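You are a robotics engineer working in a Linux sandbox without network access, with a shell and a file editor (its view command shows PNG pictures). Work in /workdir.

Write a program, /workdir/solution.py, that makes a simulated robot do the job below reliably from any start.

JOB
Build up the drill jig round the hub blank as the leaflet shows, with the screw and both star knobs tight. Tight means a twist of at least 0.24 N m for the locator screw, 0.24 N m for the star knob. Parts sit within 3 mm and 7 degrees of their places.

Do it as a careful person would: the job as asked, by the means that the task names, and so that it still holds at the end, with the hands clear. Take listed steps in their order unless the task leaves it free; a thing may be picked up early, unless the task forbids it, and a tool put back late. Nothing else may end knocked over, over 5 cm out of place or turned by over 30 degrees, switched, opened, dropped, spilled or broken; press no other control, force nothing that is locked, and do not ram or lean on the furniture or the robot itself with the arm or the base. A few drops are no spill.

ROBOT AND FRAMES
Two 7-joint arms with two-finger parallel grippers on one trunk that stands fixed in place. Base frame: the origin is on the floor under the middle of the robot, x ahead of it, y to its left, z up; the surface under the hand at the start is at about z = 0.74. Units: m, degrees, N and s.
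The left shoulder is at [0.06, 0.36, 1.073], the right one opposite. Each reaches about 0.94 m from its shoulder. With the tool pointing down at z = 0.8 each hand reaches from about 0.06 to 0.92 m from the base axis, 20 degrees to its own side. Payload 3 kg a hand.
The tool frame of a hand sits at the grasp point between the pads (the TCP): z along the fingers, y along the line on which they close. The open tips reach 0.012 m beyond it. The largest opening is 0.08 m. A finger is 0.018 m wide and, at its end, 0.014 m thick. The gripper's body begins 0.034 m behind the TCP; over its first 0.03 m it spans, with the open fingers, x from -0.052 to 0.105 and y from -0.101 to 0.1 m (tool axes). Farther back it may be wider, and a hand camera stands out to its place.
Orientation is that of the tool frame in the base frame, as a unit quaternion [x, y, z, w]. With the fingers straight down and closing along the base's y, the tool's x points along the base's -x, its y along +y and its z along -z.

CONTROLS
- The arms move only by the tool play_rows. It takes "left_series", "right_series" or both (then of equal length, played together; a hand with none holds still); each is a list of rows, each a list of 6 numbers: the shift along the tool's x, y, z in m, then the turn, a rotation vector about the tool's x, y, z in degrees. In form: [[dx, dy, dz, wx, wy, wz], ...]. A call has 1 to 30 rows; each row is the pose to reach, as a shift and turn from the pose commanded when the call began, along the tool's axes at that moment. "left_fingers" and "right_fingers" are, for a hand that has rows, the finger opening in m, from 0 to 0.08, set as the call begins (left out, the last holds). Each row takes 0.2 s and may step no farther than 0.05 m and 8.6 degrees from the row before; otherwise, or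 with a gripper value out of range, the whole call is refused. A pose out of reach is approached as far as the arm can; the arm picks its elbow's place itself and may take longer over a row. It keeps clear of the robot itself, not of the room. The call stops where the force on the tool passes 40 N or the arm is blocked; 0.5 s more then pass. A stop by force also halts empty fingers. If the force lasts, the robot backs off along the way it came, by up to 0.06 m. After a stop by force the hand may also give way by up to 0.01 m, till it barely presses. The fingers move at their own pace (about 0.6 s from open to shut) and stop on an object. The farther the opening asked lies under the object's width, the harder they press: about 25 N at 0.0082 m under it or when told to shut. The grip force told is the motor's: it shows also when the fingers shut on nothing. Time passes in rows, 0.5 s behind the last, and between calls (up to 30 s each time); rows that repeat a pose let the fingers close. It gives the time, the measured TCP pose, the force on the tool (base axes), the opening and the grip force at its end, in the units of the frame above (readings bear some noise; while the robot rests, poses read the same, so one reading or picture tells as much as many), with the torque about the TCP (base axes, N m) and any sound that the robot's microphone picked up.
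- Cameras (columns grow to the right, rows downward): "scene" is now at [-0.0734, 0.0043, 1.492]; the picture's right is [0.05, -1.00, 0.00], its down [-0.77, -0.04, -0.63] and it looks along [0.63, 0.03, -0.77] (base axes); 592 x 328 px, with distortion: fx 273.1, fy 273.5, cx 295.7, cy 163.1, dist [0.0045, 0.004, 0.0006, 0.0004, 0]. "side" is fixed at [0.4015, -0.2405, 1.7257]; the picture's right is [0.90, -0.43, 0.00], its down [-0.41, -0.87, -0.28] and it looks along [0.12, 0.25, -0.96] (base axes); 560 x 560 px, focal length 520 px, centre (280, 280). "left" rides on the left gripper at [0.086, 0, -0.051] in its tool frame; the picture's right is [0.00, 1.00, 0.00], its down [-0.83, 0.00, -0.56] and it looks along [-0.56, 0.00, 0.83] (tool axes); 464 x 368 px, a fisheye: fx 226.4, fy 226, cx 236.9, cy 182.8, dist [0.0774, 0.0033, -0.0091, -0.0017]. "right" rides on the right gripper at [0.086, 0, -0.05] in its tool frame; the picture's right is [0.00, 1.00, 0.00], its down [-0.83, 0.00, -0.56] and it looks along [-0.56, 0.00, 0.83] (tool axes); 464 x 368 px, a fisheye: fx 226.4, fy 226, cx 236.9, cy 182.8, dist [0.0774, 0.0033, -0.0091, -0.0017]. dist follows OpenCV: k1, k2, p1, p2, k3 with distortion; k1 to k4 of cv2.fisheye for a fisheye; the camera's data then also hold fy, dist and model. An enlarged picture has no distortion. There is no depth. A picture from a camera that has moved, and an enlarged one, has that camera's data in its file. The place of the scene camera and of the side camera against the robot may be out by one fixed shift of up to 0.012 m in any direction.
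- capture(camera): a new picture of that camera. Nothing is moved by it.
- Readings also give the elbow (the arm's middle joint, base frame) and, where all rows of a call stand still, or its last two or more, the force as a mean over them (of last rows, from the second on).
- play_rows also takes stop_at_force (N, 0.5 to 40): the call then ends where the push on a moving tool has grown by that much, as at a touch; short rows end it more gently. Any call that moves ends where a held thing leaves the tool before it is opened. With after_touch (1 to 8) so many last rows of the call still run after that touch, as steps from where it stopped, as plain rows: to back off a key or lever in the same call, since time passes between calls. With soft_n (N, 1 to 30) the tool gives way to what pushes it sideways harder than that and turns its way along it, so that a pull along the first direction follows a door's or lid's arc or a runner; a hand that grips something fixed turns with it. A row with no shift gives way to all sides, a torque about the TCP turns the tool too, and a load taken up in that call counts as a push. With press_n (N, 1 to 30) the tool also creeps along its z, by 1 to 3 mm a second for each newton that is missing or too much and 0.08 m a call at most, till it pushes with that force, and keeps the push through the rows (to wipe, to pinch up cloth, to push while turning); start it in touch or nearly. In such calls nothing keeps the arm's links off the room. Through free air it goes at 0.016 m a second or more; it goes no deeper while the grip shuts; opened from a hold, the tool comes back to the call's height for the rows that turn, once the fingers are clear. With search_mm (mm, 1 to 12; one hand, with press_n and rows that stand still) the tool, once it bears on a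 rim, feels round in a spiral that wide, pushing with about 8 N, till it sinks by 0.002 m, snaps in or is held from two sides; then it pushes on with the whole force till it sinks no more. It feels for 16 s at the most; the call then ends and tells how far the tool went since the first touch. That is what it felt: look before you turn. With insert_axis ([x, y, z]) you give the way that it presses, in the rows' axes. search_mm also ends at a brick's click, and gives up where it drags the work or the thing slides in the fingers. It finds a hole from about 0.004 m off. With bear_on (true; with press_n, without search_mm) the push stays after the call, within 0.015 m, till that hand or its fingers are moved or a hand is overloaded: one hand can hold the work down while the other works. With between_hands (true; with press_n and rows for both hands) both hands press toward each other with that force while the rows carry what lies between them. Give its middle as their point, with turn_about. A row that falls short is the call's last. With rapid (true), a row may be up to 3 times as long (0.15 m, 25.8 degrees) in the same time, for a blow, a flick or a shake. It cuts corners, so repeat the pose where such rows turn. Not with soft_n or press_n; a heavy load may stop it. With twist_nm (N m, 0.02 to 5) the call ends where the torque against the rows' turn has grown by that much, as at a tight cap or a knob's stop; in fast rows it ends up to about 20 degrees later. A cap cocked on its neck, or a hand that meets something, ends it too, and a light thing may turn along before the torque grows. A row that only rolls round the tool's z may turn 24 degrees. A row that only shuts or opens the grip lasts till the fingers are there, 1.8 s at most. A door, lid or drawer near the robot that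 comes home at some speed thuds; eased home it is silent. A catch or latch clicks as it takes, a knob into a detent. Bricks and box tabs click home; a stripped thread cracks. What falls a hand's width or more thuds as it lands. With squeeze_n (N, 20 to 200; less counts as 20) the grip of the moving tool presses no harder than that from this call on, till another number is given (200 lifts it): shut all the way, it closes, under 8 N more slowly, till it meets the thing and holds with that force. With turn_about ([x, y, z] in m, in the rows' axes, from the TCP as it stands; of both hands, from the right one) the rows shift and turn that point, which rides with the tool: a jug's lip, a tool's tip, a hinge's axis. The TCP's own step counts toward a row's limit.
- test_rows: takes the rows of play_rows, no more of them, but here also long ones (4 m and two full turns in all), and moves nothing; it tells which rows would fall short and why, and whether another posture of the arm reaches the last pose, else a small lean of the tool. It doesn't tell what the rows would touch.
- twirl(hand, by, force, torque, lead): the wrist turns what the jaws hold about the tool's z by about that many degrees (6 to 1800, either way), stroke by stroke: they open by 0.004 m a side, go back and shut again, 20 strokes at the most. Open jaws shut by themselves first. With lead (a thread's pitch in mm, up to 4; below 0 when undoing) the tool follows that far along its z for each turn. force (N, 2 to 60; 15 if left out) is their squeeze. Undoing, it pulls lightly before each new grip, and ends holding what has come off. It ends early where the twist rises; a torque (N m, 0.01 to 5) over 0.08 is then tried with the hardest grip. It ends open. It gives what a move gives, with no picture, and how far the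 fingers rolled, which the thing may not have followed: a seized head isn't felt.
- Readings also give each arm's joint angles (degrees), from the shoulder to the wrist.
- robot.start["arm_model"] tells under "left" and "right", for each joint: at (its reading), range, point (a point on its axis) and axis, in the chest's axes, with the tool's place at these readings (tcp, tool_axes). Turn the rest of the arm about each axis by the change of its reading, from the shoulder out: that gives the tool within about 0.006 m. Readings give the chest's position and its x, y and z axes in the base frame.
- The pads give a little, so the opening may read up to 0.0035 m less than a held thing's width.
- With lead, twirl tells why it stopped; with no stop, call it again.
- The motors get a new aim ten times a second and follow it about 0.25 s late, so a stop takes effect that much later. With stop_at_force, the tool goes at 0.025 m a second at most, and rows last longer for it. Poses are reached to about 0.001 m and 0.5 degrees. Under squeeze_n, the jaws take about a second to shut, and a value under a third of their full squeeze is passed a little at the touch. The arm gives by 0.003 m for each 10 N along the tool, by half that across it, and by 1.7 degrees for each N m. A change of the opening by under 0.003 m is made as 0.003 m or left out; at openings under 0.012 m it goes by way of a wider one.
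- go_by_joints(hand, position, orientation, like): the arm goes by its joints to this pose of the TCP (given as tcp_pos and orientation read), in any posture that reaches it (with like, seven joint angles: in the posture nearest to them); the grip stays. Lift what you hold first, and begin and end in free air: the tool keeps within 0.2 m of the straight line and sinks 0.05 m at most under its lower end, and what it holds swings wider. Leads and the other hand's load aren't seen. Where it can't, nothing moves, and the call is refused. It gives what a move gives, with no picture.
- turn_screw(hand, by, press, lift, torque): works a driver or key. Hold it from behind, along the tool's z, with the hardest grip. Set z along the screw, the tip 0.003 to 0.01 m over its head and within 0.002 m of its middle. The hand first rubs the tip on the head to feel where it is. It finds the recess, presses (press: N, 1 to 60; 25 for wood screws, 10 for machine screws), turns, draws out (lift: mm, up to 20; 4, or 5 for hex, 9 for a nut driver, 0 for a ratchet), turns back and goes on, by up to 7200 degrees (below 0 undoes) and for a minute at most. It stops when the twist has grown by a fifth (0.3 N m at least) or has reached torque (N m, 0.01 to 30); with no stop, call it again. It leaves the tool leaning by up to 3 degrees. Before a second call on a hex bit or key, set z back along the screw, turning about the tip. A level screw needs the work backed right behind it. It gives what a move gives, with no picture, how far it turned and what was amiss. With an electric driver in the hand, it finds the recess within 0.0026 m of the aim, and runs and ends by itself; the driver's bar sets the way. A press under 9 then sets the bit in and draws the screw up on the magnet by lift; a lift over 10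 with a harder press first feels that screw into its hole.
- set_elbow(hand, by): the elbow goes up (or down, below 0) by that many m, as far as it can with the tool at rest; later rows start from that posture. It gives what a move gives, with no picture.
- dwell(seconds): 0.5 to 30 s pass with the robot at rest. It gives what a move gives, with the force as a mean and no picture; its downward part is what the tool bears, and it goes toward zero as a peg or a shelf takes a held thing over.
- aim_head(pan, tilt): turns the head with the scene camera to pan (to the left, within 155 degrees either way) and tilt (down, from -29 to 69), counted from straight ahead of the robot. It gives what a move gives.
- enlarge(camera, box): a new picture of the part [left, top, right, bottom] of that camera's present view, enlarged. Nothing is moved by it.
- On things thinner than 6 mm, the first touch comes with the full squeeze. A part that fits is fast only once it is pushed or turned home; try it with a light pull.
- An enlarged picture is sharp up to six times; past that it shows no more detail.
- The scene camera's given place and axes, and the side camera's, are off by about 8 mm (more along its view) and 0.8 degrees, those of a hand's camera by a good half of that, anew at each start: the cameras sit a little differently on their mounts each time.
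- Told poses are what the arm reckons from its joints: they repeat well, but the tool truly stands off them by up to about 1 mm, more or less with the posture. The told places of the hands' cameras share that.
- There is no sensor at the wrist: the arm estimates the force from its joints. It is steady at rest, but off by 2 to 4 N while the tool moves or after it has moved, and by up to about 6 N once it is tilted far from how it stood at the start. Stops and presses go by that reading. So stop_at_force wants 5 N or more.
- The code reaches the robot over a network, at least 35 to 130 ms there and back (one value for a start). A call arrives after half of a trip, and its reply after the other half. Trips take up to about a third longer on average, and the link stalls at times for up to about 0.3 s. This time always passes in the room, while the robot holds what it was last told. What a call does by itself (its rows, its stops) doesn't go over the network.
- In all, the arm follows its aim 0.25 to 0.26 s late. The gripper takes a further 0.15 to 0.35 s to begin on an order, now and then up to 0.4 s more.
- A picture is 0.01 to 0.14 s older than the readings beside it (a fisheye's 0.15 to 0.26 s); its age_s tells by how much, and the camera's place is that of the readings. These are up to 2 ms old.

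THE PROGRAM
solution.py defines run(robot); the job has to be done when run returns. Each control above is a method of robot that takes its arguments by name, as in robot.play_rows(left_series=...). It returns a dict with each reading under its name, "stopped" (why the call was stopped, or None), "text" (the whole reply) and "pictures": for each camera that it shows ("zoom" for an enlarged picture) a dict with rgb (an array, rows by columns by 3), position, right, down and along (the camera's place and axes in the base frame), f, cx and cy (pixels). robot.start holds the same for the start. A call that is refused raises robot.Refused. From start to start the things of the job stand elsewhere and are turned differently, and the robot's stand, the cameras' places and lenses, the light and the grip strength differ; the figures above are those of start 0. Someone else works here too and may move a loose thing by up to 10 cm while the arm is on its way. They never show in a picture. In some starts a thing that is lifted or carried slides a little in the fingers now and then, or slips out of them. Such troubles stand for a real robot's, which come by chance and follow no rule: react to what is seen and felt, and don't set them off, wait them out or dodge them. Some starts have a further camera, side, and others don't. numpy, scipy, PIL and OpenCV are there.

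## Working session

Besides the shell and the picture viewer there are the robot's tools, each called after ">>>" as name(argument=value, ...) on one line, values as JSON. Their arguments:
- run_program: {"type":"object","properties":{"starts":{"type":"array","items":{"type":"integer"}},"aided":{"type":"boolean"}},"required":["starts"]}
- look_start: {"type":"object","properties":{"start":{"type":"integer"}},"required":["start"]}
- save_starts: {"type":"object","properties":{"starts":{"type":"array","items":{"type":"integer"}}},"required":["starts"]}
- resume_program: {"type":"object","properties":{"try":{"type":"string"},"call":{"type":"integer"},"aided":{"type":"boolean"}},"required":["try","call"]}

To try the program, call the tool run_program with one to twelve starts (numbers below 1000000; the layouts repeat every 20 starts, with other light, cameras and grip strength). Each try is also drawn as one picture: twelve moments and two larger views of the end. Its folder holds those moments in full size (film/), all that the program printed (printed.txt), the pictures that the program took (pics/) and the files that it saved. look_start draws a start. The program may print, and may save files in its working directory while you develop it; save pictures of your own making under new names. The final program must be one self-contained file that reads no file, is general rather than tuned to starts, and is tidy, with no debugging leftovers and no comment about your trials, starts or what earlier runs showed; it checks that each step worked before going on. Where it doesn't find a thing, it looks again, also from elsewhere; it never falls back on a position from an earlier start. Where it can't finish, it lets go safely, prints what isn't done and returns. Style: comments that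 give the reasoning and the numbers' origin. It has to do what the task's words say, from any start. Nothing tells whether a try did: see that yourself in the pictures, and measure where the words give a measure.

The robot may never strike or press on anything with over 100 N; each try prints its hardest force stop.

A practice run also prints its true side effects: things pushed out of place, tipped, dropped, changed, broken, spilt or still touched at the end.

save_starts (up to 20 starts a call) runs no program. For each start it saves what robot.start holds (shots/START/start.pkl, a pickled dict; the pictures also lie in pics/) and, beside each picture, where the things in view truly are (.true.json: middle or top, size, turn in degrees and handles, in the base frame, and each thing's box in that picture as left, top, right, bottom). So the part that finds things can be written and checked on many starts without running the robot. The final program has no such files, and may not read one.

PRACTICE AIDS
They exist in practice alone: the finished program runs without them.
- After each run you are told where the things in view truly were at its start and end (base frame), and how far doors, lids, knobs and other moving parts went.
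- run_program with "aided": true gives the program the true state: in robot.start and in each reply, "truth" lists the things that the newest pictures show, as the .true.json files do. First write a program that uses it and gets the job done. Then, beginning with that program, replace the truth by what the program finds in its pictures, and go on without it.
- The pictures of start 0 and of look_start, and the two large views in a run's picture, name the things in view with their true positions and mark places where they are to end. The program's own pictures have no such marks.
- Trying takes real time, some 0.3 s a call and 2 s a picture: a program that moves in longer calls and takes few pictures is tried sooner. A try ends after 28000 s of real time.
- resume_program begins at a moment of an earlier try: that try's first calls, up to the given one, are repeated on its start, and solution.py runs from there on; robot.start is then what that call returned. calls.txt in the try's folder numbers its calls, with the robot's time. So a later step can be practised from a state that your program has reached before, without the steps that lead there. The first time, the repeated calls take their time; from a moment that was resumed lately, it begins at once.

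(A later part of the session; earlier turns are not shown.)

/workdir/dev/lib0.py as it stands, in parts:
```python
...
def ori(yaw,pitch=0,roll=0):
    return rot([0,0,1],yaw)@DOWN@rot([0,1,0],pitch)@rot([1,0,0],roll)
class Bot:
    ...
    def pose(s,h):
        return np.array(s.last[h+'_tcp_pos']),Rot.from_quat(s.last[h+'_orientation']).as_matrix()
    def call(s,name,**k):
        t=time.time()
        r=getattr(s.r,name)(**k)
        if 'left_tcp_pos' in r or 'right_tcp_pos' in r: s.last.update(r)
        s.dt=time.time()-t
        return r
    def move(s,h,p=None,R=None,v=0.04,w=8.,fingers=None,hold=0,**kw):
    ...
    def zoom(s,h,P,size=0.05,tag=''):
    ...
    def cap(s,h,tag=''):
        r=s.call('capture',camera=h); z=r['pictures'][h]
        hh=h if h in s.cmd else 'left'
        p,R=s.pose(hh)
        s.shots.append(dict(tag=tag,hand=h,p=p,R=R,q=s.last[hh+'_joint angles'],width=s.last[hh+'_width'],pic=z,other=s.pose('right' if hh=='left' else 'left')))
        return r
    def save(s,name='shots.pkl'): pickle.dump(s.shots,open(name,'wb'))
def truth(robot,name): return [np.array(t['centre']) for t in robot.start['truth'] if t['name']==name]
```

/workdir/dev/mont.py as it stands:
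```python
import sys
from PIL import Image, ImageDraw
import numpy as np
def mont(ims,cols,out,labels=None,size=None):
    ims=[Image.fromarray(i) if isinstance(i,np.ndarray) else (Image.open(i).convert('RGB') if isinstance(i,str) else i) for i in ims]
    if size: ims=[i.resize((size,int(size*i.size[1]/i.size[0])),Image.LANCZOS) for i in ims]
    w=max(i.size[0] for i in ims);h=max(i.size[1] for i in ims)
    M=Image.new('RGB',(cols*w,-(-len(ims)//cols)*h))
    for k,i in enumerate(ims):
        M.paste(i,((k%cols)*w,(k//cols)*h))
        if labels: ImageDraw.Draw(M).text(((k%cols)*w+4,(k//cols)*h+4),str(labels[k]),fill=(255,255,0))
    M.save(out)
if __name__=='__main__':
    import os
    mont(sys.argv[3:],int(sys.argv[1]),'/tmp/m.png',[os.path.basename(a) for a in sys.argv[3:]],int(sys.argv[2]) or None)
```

View /tmp/m1.png

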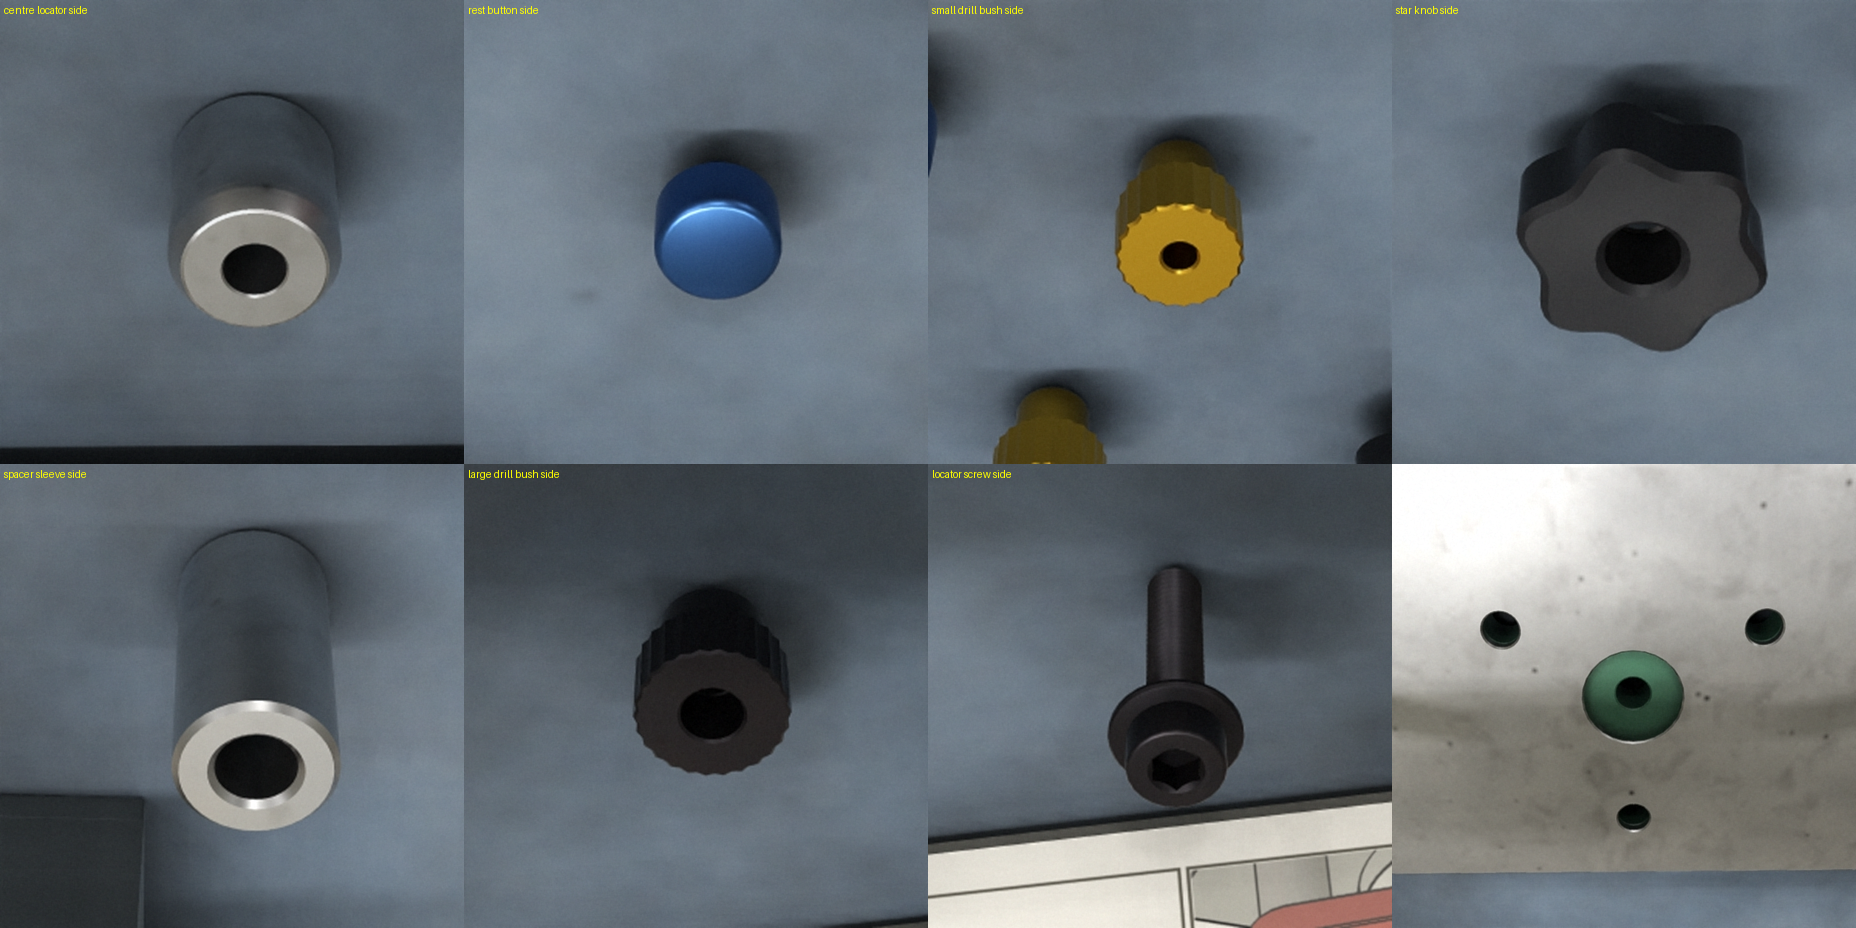

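View /tmp/m2.png

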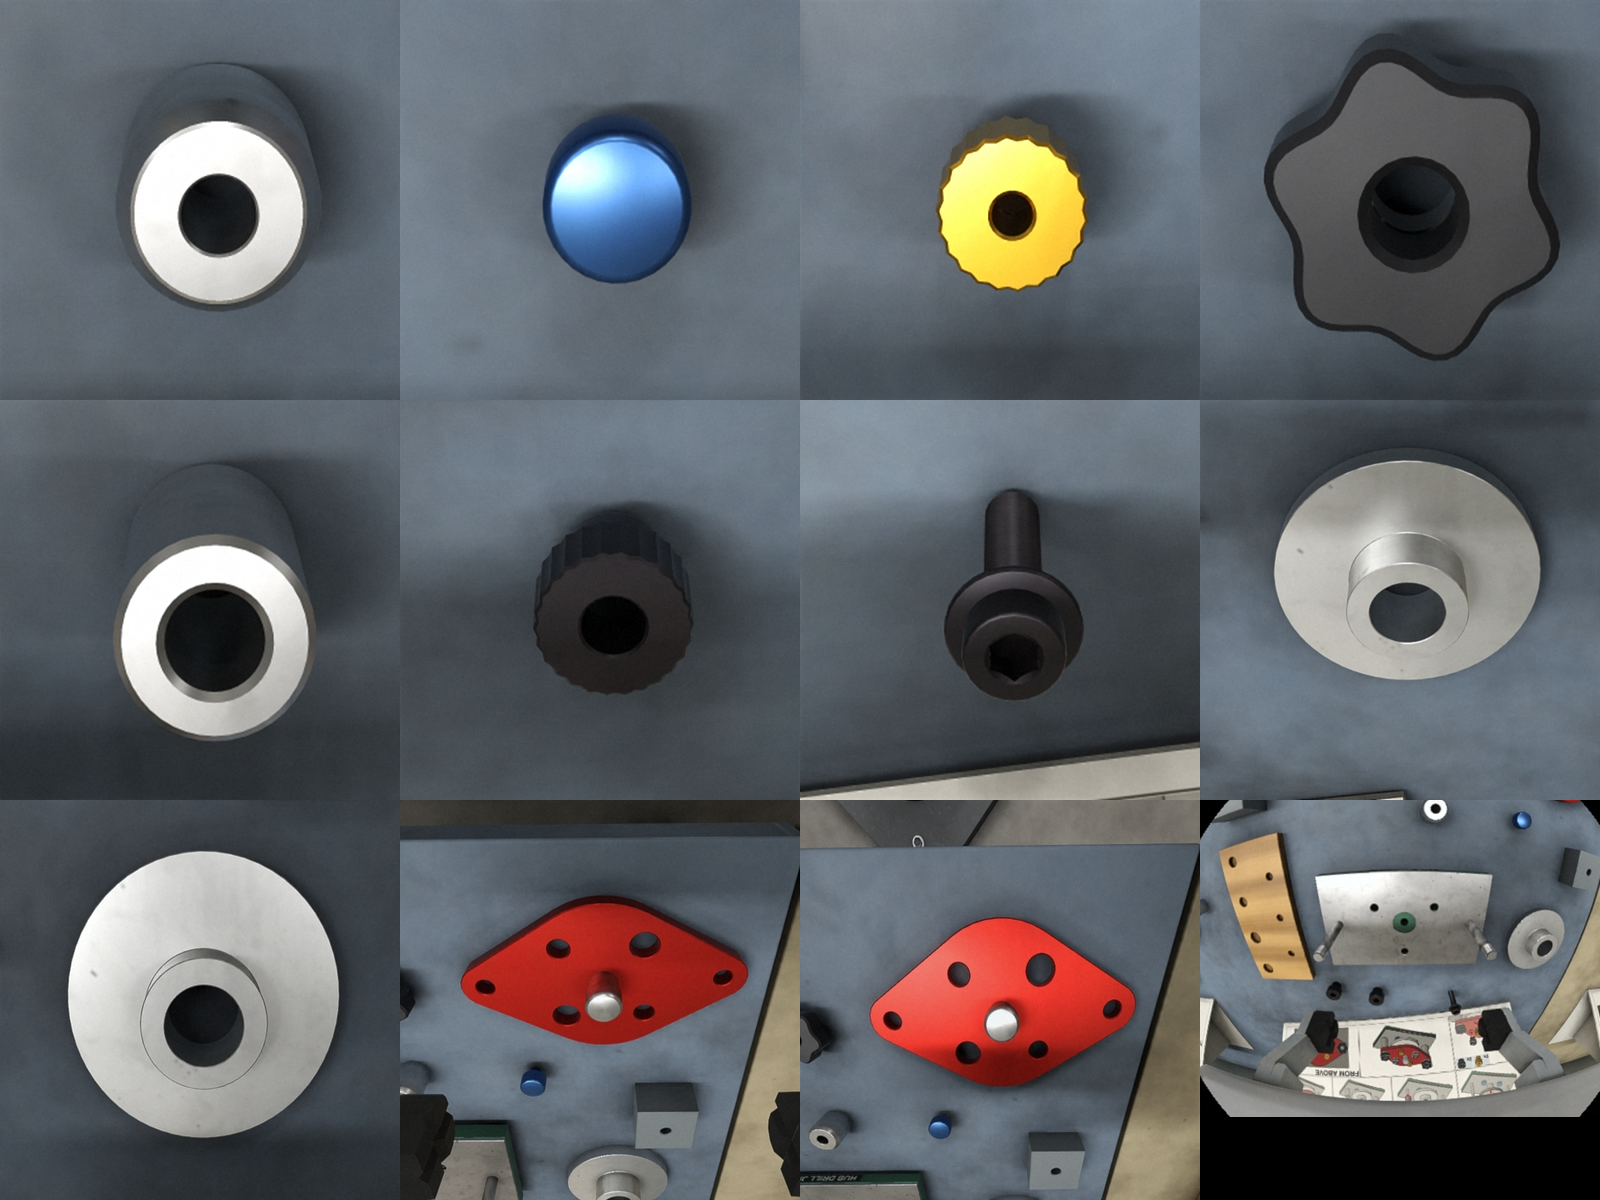

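```bash
cd /workdir; cat > solution.py <<'EOF'
import sys; sys.path.insert(0,'/workdir/dev')
from lib0 import *
import lib0
def run(robot):
    b=Bot(robot)
    out=sys.stdout; sys.stdout=open('log.txt','w')
    z=b.call('enlarge',camera='left',box=[60,220,200,360])
    b.move('left',fingers=0.0,hold=3)
    b.cap('left','shut')
    b.zoom('left',b.pose('left')[0],0.06,'shutzoom')
    b.move('left',fingers=0.03,hold=3)
    b.zoom('left',b.pose('left')[0],0.08,'w30')
    # right camera looks horizontally along +y at the left hand
    b.move('left',[0.5,0.15,1.05],ori(0),hold=1)
    b.move('right',[0.5,-0.2,1.12],ori(90),hold=1)
    b.move('right',[0.5,-0.2,1.15],ori(90,-50),hold=1)
    print(b.pose('right'))
    P=np.array([0.5,0.15,1.09])
    for yaw in (0,-90,-180):
        b.move('left',None,ori(yaw),hold=1)
        b.zoom('right',P,0.30,f'hand{yaw}')
        if yaw>-100: b.zoom('right',P-[0,0,0.03],0.09,f'fing{yaw}')
    b.move('left',None,ori(-90))
    b.move('left',[0.45,0.4,1.05],ori(0))
    b.move('right',[0.5,-0.2,1.12],ori(90),hold=1)
    b.move('right',[0.5,-0.2,1.05],ori(0),hold=1)
    # low views
    b.move('right',[0.3,-0.0,1.0],ori(0,-40))
    b.move('right',[0.3,-0.0,0.83],ori(0,-40),hold=1)
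    b.cap('right','low')
    for n in ['centre locator','rest button','small drill bush','star knob','spacer sleeve','bush plate','hub blank']:
        P=truth(robot,n)[0]
        b.zoom('right',P,0.06 if n not in('bush plate','hub blank') else 0.15,n)
    b.zoom('right',[0.635,0.01,0.78],0.2,'base')
    b.zoom('right',[0.635,0.08,0.79],0.09,'stud')
    b.zoom('right',[0.47,-0.15,0.80],0.16,'key')
    b.save()
    sys.stdout=out
EOF
python3 -c "
import sys; sys.path.insert(0,'dev')
from lib0 import *
print(ori(0,-40)[:,2], ori(90,-50)[:,2])"
```

```text
[ 0.64278761  0.         -0.76604444] [ 1.70096036e-16  7.66044443e-01 -6.42787610e-01]
```

>>> run_program(starts=[0], aided=true)

```text
start 0: the program ran to its end; ended at 35 s after 34 calls; force stops 0; side effects: none; picture: runs/004_start0/film.png
truly, at the start (base frame, m): jig base middle [0.635, 0.01, 0.783], turned -90.0 degrees; centre locator middle [0.522, 0.037, 0.753], turned 99.0 degrees; rest button middle [0.52, 0.128, 0.749], turned -4.0 degrees; rest button middle [0.375, -0.044, 0.749], turned 58.0 degrees; rest button middle [0.478, -0.047, 0.749], turned 29.0 degrees; hub blank middle [0.663, 0.191, 0.754], turned -134.0 degrees; bush plate middle [0.433, 0.18, 0.759], turned -88.0 degrees; spacer sleeve middle [0.399, -0.116, 0.761], turned -118.0 degrees; spacer sleeve middle [0.595, -0.288, 0.761], turned -159.0 degrees; large drill bush middle [0.751, -0.03, 0.751], turned 105.0 degrees; large drill bush middle [0.741, -0.092, 0.751], turned -14.0 degrees; small drill bush middle [0.389, -0.001, 0.751], turned 37.0 degrees; small drill bush middle [0.437, -0.022, 0.751], turned 158.0 degrees; locator screw middle [0.755, 0.08, 0.761], turned -90.0 degrees; star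 knob middle [0.443, 0.044, 0.751], turned 73.0 degrees; star knob middle [0.628, -0.343, 0.751], turned 81.0 degrees
truly, at the end (base frame, m): jig base middle [0.635, 0.01, 0.783], turned -90.0 degrees; centre locator middle [0.522, 0.037, 0.753], turned 99.0 degrees; rest button middle [0.52, 0.128, 0.749], turned -4.0 degrees; rest button middle [0.375, -0.044, 0.749], turned 58.0 degrees; rest button middle [0.478, -0.047, 0.749], turned 29.0 degrees; hub blank middle [0.663, 0.191, 0.754], turned -134.0 degrees; bush plate middle [0.433, 0.18, 0.759], turned -88.0 degrees; spacer sleeve middle [0.399, -0.116, 0.761], turned -118.0 degrees; spacer sleeve middle [0.595, -0.288, 0.761], turned -159.0 degrees; large drill bush middle [0.751, -0.03, 0.751], turned 105.0 degrees; large drill bush middle [0.741, -0.092, 0.751], turned -14.0 degrees; small drill bush middle [0.389, -0.001, 0.751], turned 37.0 degrees; small drill bush middle [0.437, -0.022, 0.751], turned 158.0 degrees; locator screw middle [0.755, 0.08, 0.761], turned -90.0 degrees; star knob middle [0.443, 0.044, 0.751], turned 73.0 degrees; star knob middle [0.628, -0.343, 0.751], turned 81.0 degrees
```

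```bash
cd /workdir; python3 -c "
import pickle,sys; sys.path.insert(0,'dev')
from mont import mont
S=pickle.load(open('runs/004_start0/shots.pkl','rb'))
mont([s['pic']['rgb'] for s in S[:8]],4,'/tmp/m1.png',[s['tag'] for s in S[:8]])
mont([s['pic']['rgb'] for s in S[8:]],4,'/tmp/m2.png',[s['tag'] for s in S[8:]])
"
```

```text
(no output)
```

View /tmp/m1.png

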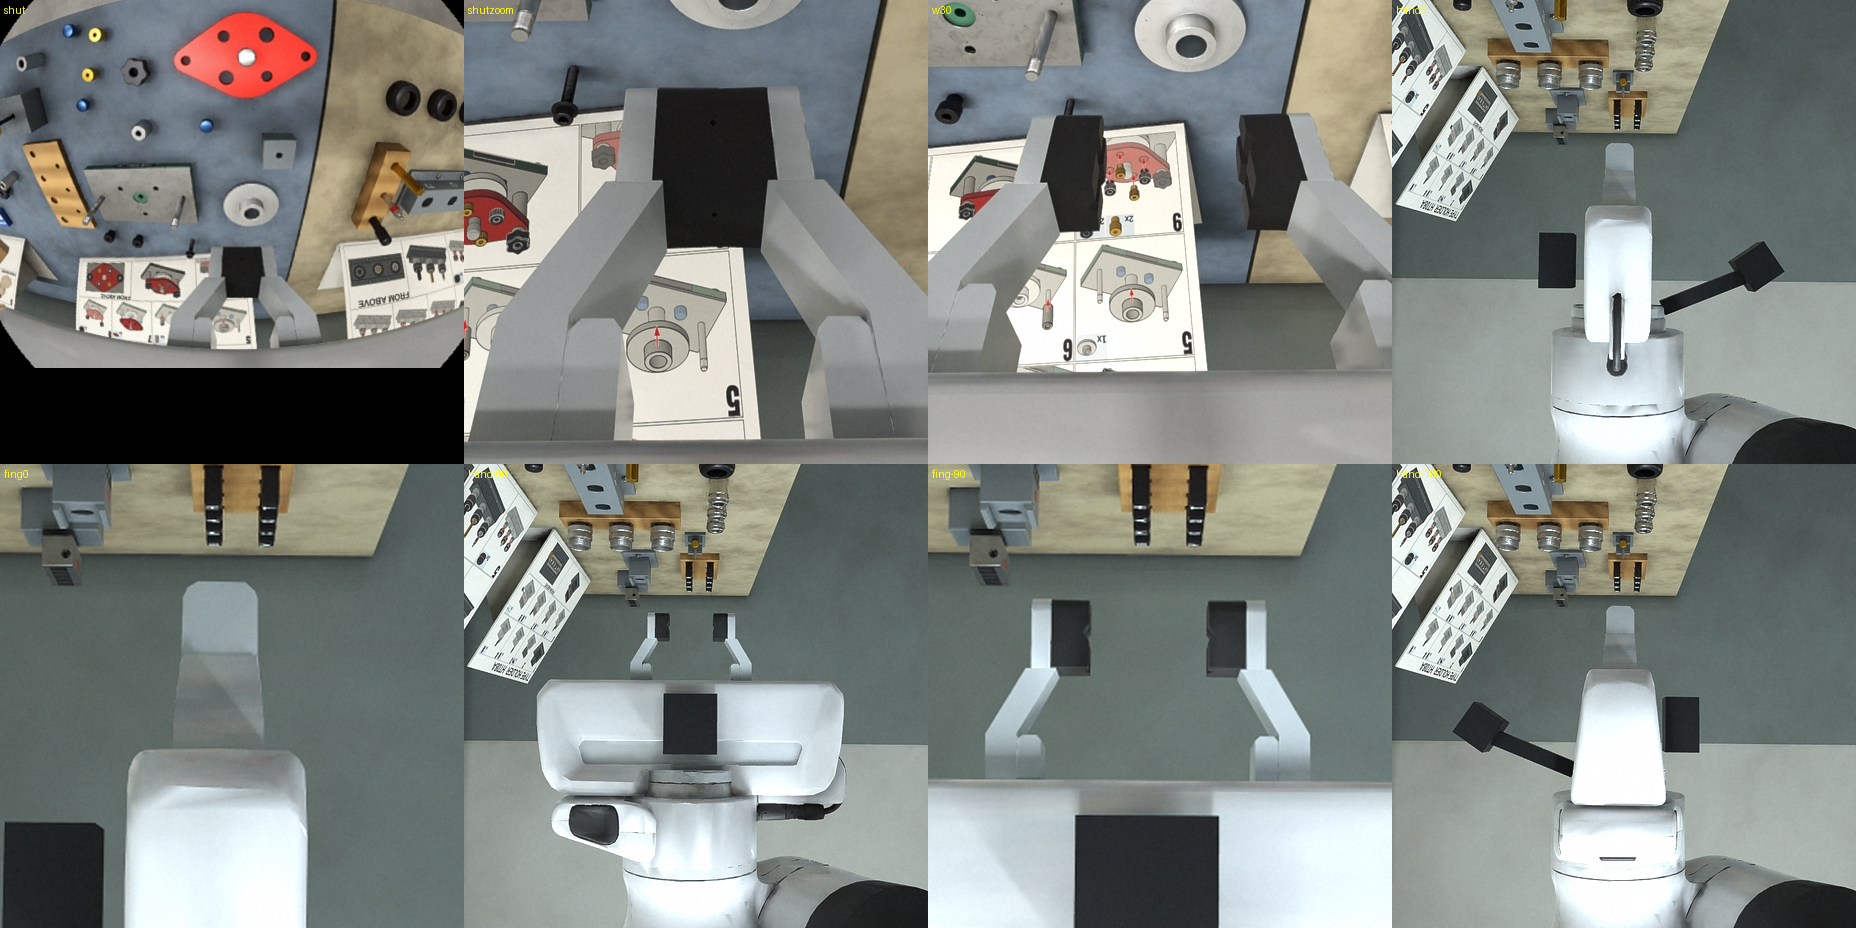

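View /tmp/m2.png

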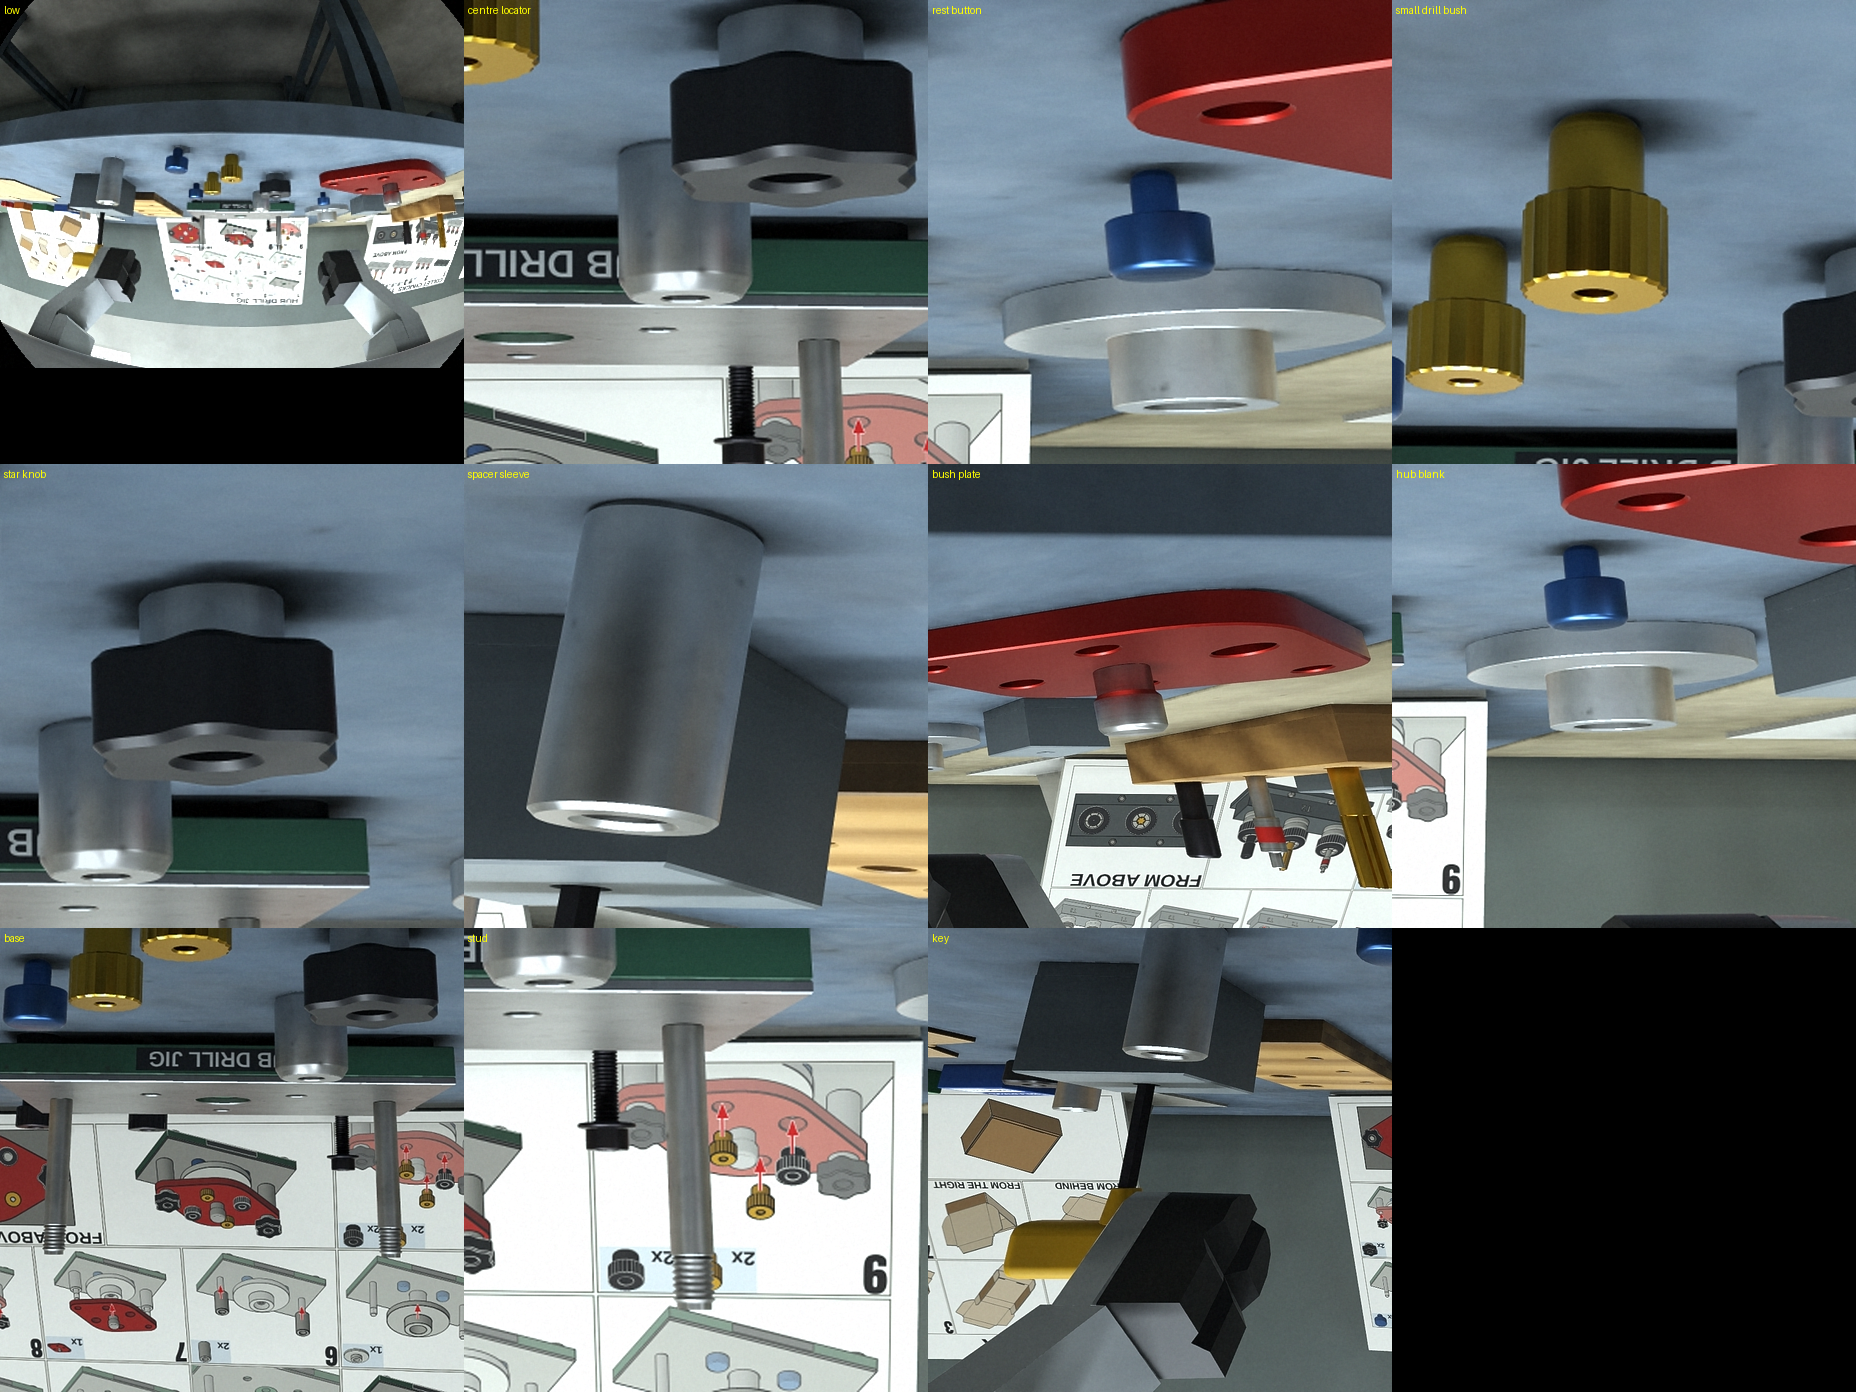

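```bash
cd /workdir; cat > dev/cal0.py <<'EOF'
import pickle,sys,numpy as np,cv2
sys.path.insert(0,'/workdir/dev')
from scipy.spatial.transform import Rotation as Rot
from scipy.optimize import least_squares
from scipy import ndimage as ndi
def cam(pic,m=np.zeros(6)):
    A=np.array([pic['right'],pic['down'],pic['along']]).T
    A=Rot.from_matrix(A).as_matrix()
    return np.array(pic['position'])+A@m[:3], A@Rot.from_rotvec(m[3:]).as_matrix()
def proj(pic,P,m=np.zeros(6)):
    c,A=cam(pic,m); q=(np.atleast_2d(P)-c)@A
    return q[:,:2]/q[:,2:]*pic['f']+[pic['cx'],pic['cy']]
def back(pic,uv,z,m=np.zeros(6)):
    c,A=cam(pic,m); uv=np.atleast_2d(uv)
    d=np.c_[(uv-[pic['cx'],pic['cy']])/pic['f'],np.ones(len(uv))]@A.T
    return c+d*((z-c[2])/d[:,2])[:,None]
def circ(C,r,n=60):
    a=np.arange(n)*2*np.pi/n
    return np.array(C)+r*np.c_[np.cos(a),np.sin(a),0*a]
def edges(pic,uv,nrm,rng,sig=0.8):
    img=cv2.GaussianBlur(pic['rgb'].astype(np.float32),(0,0),sig)
    s=np.arange(-rng-1,rng+1.01,0.25)
    X=uv[:,None,:]+s[None,:,None]*nrm[:,None,:]
    pr=np.stack([ndi.map_coordinates(img[...,k],[X[...,1],X[...,0]],order=3,mode='nearest') for k in range(3)],-1)
    g=np.linalg.norm(pr[:,4:]-pr[:,:-4],axis=2); s=s[2:-2]
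    k=g[:,1:-1].argmax(1)+1; i=np.arange(len(k))
    d=0.5*(g[i,k-1]-g[i,k+1])/(g[i,k-1]-2*g[i,k]+g[i,k+1]-1e-9)
    return uv+(s[k]+0.25*np.clip(d,-1,1))[:,None]*nrm,g[i,k]
def normals(uv):
    t=np.roll(uv,-1,0)-np.roll(uv,1,0); t/=np.linalg.norm(t,axis=1)[:,None]
    return np.c_[t[:,1],-t[:,0]]
if __name__=='__main__':
    S=[s for s in pickle.load(open('/workdir/runs/003_start0/shots.pkl','rb')) if s['tag'].startswith('cal')]
    obs=[]
    for s in S:
        p=s['pic']; rgb=p['rgb'].astype(float)
        g=(rgb[...,1]>1.25*rgb[...,0]+5)&(rgb[...,1]>rgb[...,2])
        g=ndi.binary_fill_holes(g); L,n=ndi.label(ndi.binary_opening(g,iterations=6))
        k=np.argmax(ndi.sum(g,L,range(1,n+1)))+1; cy,cx=ndi.center_of_mass(L==k)
        C=back(p,[cx,cy],0.758)[0]
        o=[]
        for j,(off,r) in enumerate([((0,0),0.0123),((0.036,0),0.0043),((-0.018,0.031),0.0043),((-0.018,-0.031),0.0043)]):
            c=C+[*off,0]
            for rng in (12,6,3,3):
                uv=proj(p,circ(c,r)); e,w=edges(p,uv,normals(uv),rng)
                E=back(p,e,0.758)
                f=least_squares(lambda x:np.hypot(E[:,0]-x[0],E[:,1]-x[1])-x[2],[c[0],c[1],r],loss='cauchy',f_scale=2e-4).x
                c=np.array([f[0],f[1],0.758]); r=f[2]
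            o.append((c,r,e))
        obs.append(o)
        print(s['tag'],[(np.round(c[:2]*1e3,1).tolist(),round(r*1e3,2)) for c,r,e in o])
    def res(x):
        out=[]
        for s,o in zip(S,obs):
            for j,(c,r,e) in enumerate(o):
                out.append(proj(s['pic'],[x[7+2*j],x[8+2*j],x[6]],x[:6])[0]-proj(s['pic'],c)[0])
        return np.ravel(out)
    x0=np.r_[np.zeros(6),0.758,np.ravel([c[:2] for c,r,e in obs[0]])]
    f=least_squares(res,x0,loss='soft_l1',f_scale=1,x_scale=1e-3)
    print((f.x[:3]*1e3).round(2),np.degrees(f.x[3:6]).round(3),(f.x[6:]*1e3).round(2))
    print(res(f.x).reshape(len(S),-1).round(1))
    for j in range(4):
        rs=[np.median(np.linalg.norm(back(s['pic'],o[j][2],f.x[6],f.x[:6])[:,:2]-f.x[7+2*j:9+2*j],axis=1)) for s,o in zip(S,obs)]
        print(j,np.round(np.array(rs)*1e3,2))
    np.save('/workdir/dev/m0_left.npy',f.x[:6])
    s=S[0]; A=cam(s['pic'])[1]; print((s['R'].T@A).round(4), (s['R'].T@(cam(s['pic'])[0]-s['p'])).round(4))
EOF
python3 dev/cal0.py
```

```text
cal0 [([630.9, 11.5], np.float64(12.31)), ([666.5, 11.8], np.float64(4.33)), ([612.9, 42.0], np.float64(4.41)), ([613.8, -19.5], np.float64(4.63))]
cal1 [([630.4, 8.4], np.float64(12.35)), ([666.0, 8.7], np.float64(4.35)), ([612.5, 39.1], np.float64(4.43)), ([613.0, -22.3], np.float64(4.66))]
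cal2 [([633.7, 12.2], np.float64(12.55)), ([669.1, 12.8], np.float64(4.41)), ([615.6, 42.7], np.float64(4.62)), ([616.4, -19.1], np.float64(4.63))]
cal3 [([635.9, 10.3], np.float64(12.57)), ([671.5, 10.8], np.float64(4.64)), ([617.7, 40.8], np.float64(4.66)), ([618.4, -20.9], np.float64(4.63))]
cal4 [([635.8, 8.2], np.float64(12.58)), ([671.6, 8.8], np.float64(4.34)), ([617.5, 38.9], np.float64(4.61)), ([618.3, -22.8], np.float64(4.61))]
cal5 [([634.5, 10.8], np.float64(12.42)), ([670.1, 11.3], np.float64(4.37)), ([616.7, 41.5], np.float64(4.65)), ([617.0, -20.2], np.float64(4.61))]
cal6 [([631.8, 11.0], np.float64(12.52)), ([667.2, 11.3], np.float64(4.52)), ([613.8, 41.7], np.float64(4.64)), ([614.3, -19.9], np.float64(4.65))]
cal7 [([631.2, 11.5], np.float64(12.58)), ([666.8, 11.8], np.float64(4.58)), ([613.1, 42.2], np.float64(4.66)), ([613.7, -19.6], np.float64(4.66))]
cal8 [([631.8, 10.8], np.float64(12.23)), ([667.3, 11.1], np.float64(4.3)), ([613.9, 41.3], np.float64(4.33)), ([614.5, -19.9], np.float64(4.38))]
cal9 [([631.3, 10.4], np.float64(12.5)), ([666.5, 10.8], np.float64(4.39)), ([613.3, 40.9], np.float64(4.64)), ([613.9, -20.6], np.float64(4.64))]
cal10 [([632.4, 12.2], np.float64(12.51)), ([668.1, 12.4], np.float64(4.4)), ([614.4, 42.9], np.float64(4.59)), ([615.0, -18.9], np.float64(4.67))]
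cal11 [([632.1, 10.4], np.float64(12.63)), ([667.9, 10.7], np.float64(4.58)), ([614.0, 41.2], np.float64(4.67)), ([614.6, -20.8], np.float64(4.68))]
[-2.28  2.59 -2.46] [0.07  0.019 0.599] [758.24 633.11   9.55 669.26   9.6  615.07  40.88 615.14 -21.79]
[[-0.2  0.4 -0.   0.2 -0.1  0.3 -0.3 -0.5]
 [ 0.2  1.   0.7  1.3  0.2  0.2 -0.1  0.1]
 [ 0.2 -0.6  0.3  0.2  0.8 -0.5  0.6 -1. ]
 [-0.6 -0.3 -0.9  0.1 -0.1 -0.8 -0.6 -1. ]
 [ 0.6  1.   1.1  2.6  0.7  0.3  0.1  0.2]
 [ 0.9 -0.4  0.2 -0.2  0.2 -0.2  0.9 -0.5]
 [-0.1  0.6  0.3  0.7 -0.4  0.6  0.   1.3]
 [-0.3 -0.2 -0.1  0.2 -0.3 -0.1 -0.4  0.1]
 [ 0.4  0.1  0.5  0.2  1.1 -0.3  0.   0.1]
 [-1.  -0.8 -1.1 -0.2 -1.1 -0.8 -0.7 -0.7]
 [-1.  -0.  -0.4  0.4 -0.9 -0.5 -1.6 -0.5]
 [ 0.3 -0.1  0.3  0.1  0.2  0.1  0.5  0.1]]
0 [12.57 12.65 12.71 12.78 12.77 12.73 12.78 12.73 12.45 12.67 12.55 12.76]
1 [4.39 4.45 4.52 4.74 4.38 4.47 4.67 4.67 4.36 4.44 4.45 4.63]
2 [4.49 4.54 4.61 4.76 4.62 4.74 4.72 4.71 4.4  4.72 4.57 4.72]
3 [4.66 4.74 4.72 4.73 4.72 4.68 4.74 4.71 4.41 4.72 4.7  4.73]
[[-3.000e-04 -8.262e-01 -5.633e-01]
 [ 1.000e+00 -6.000e-04  4.000e-04]
 [-7.000e-04 -5.633e-01  8.262e-01]] [ 0.087  -0.     -0.0505]
```

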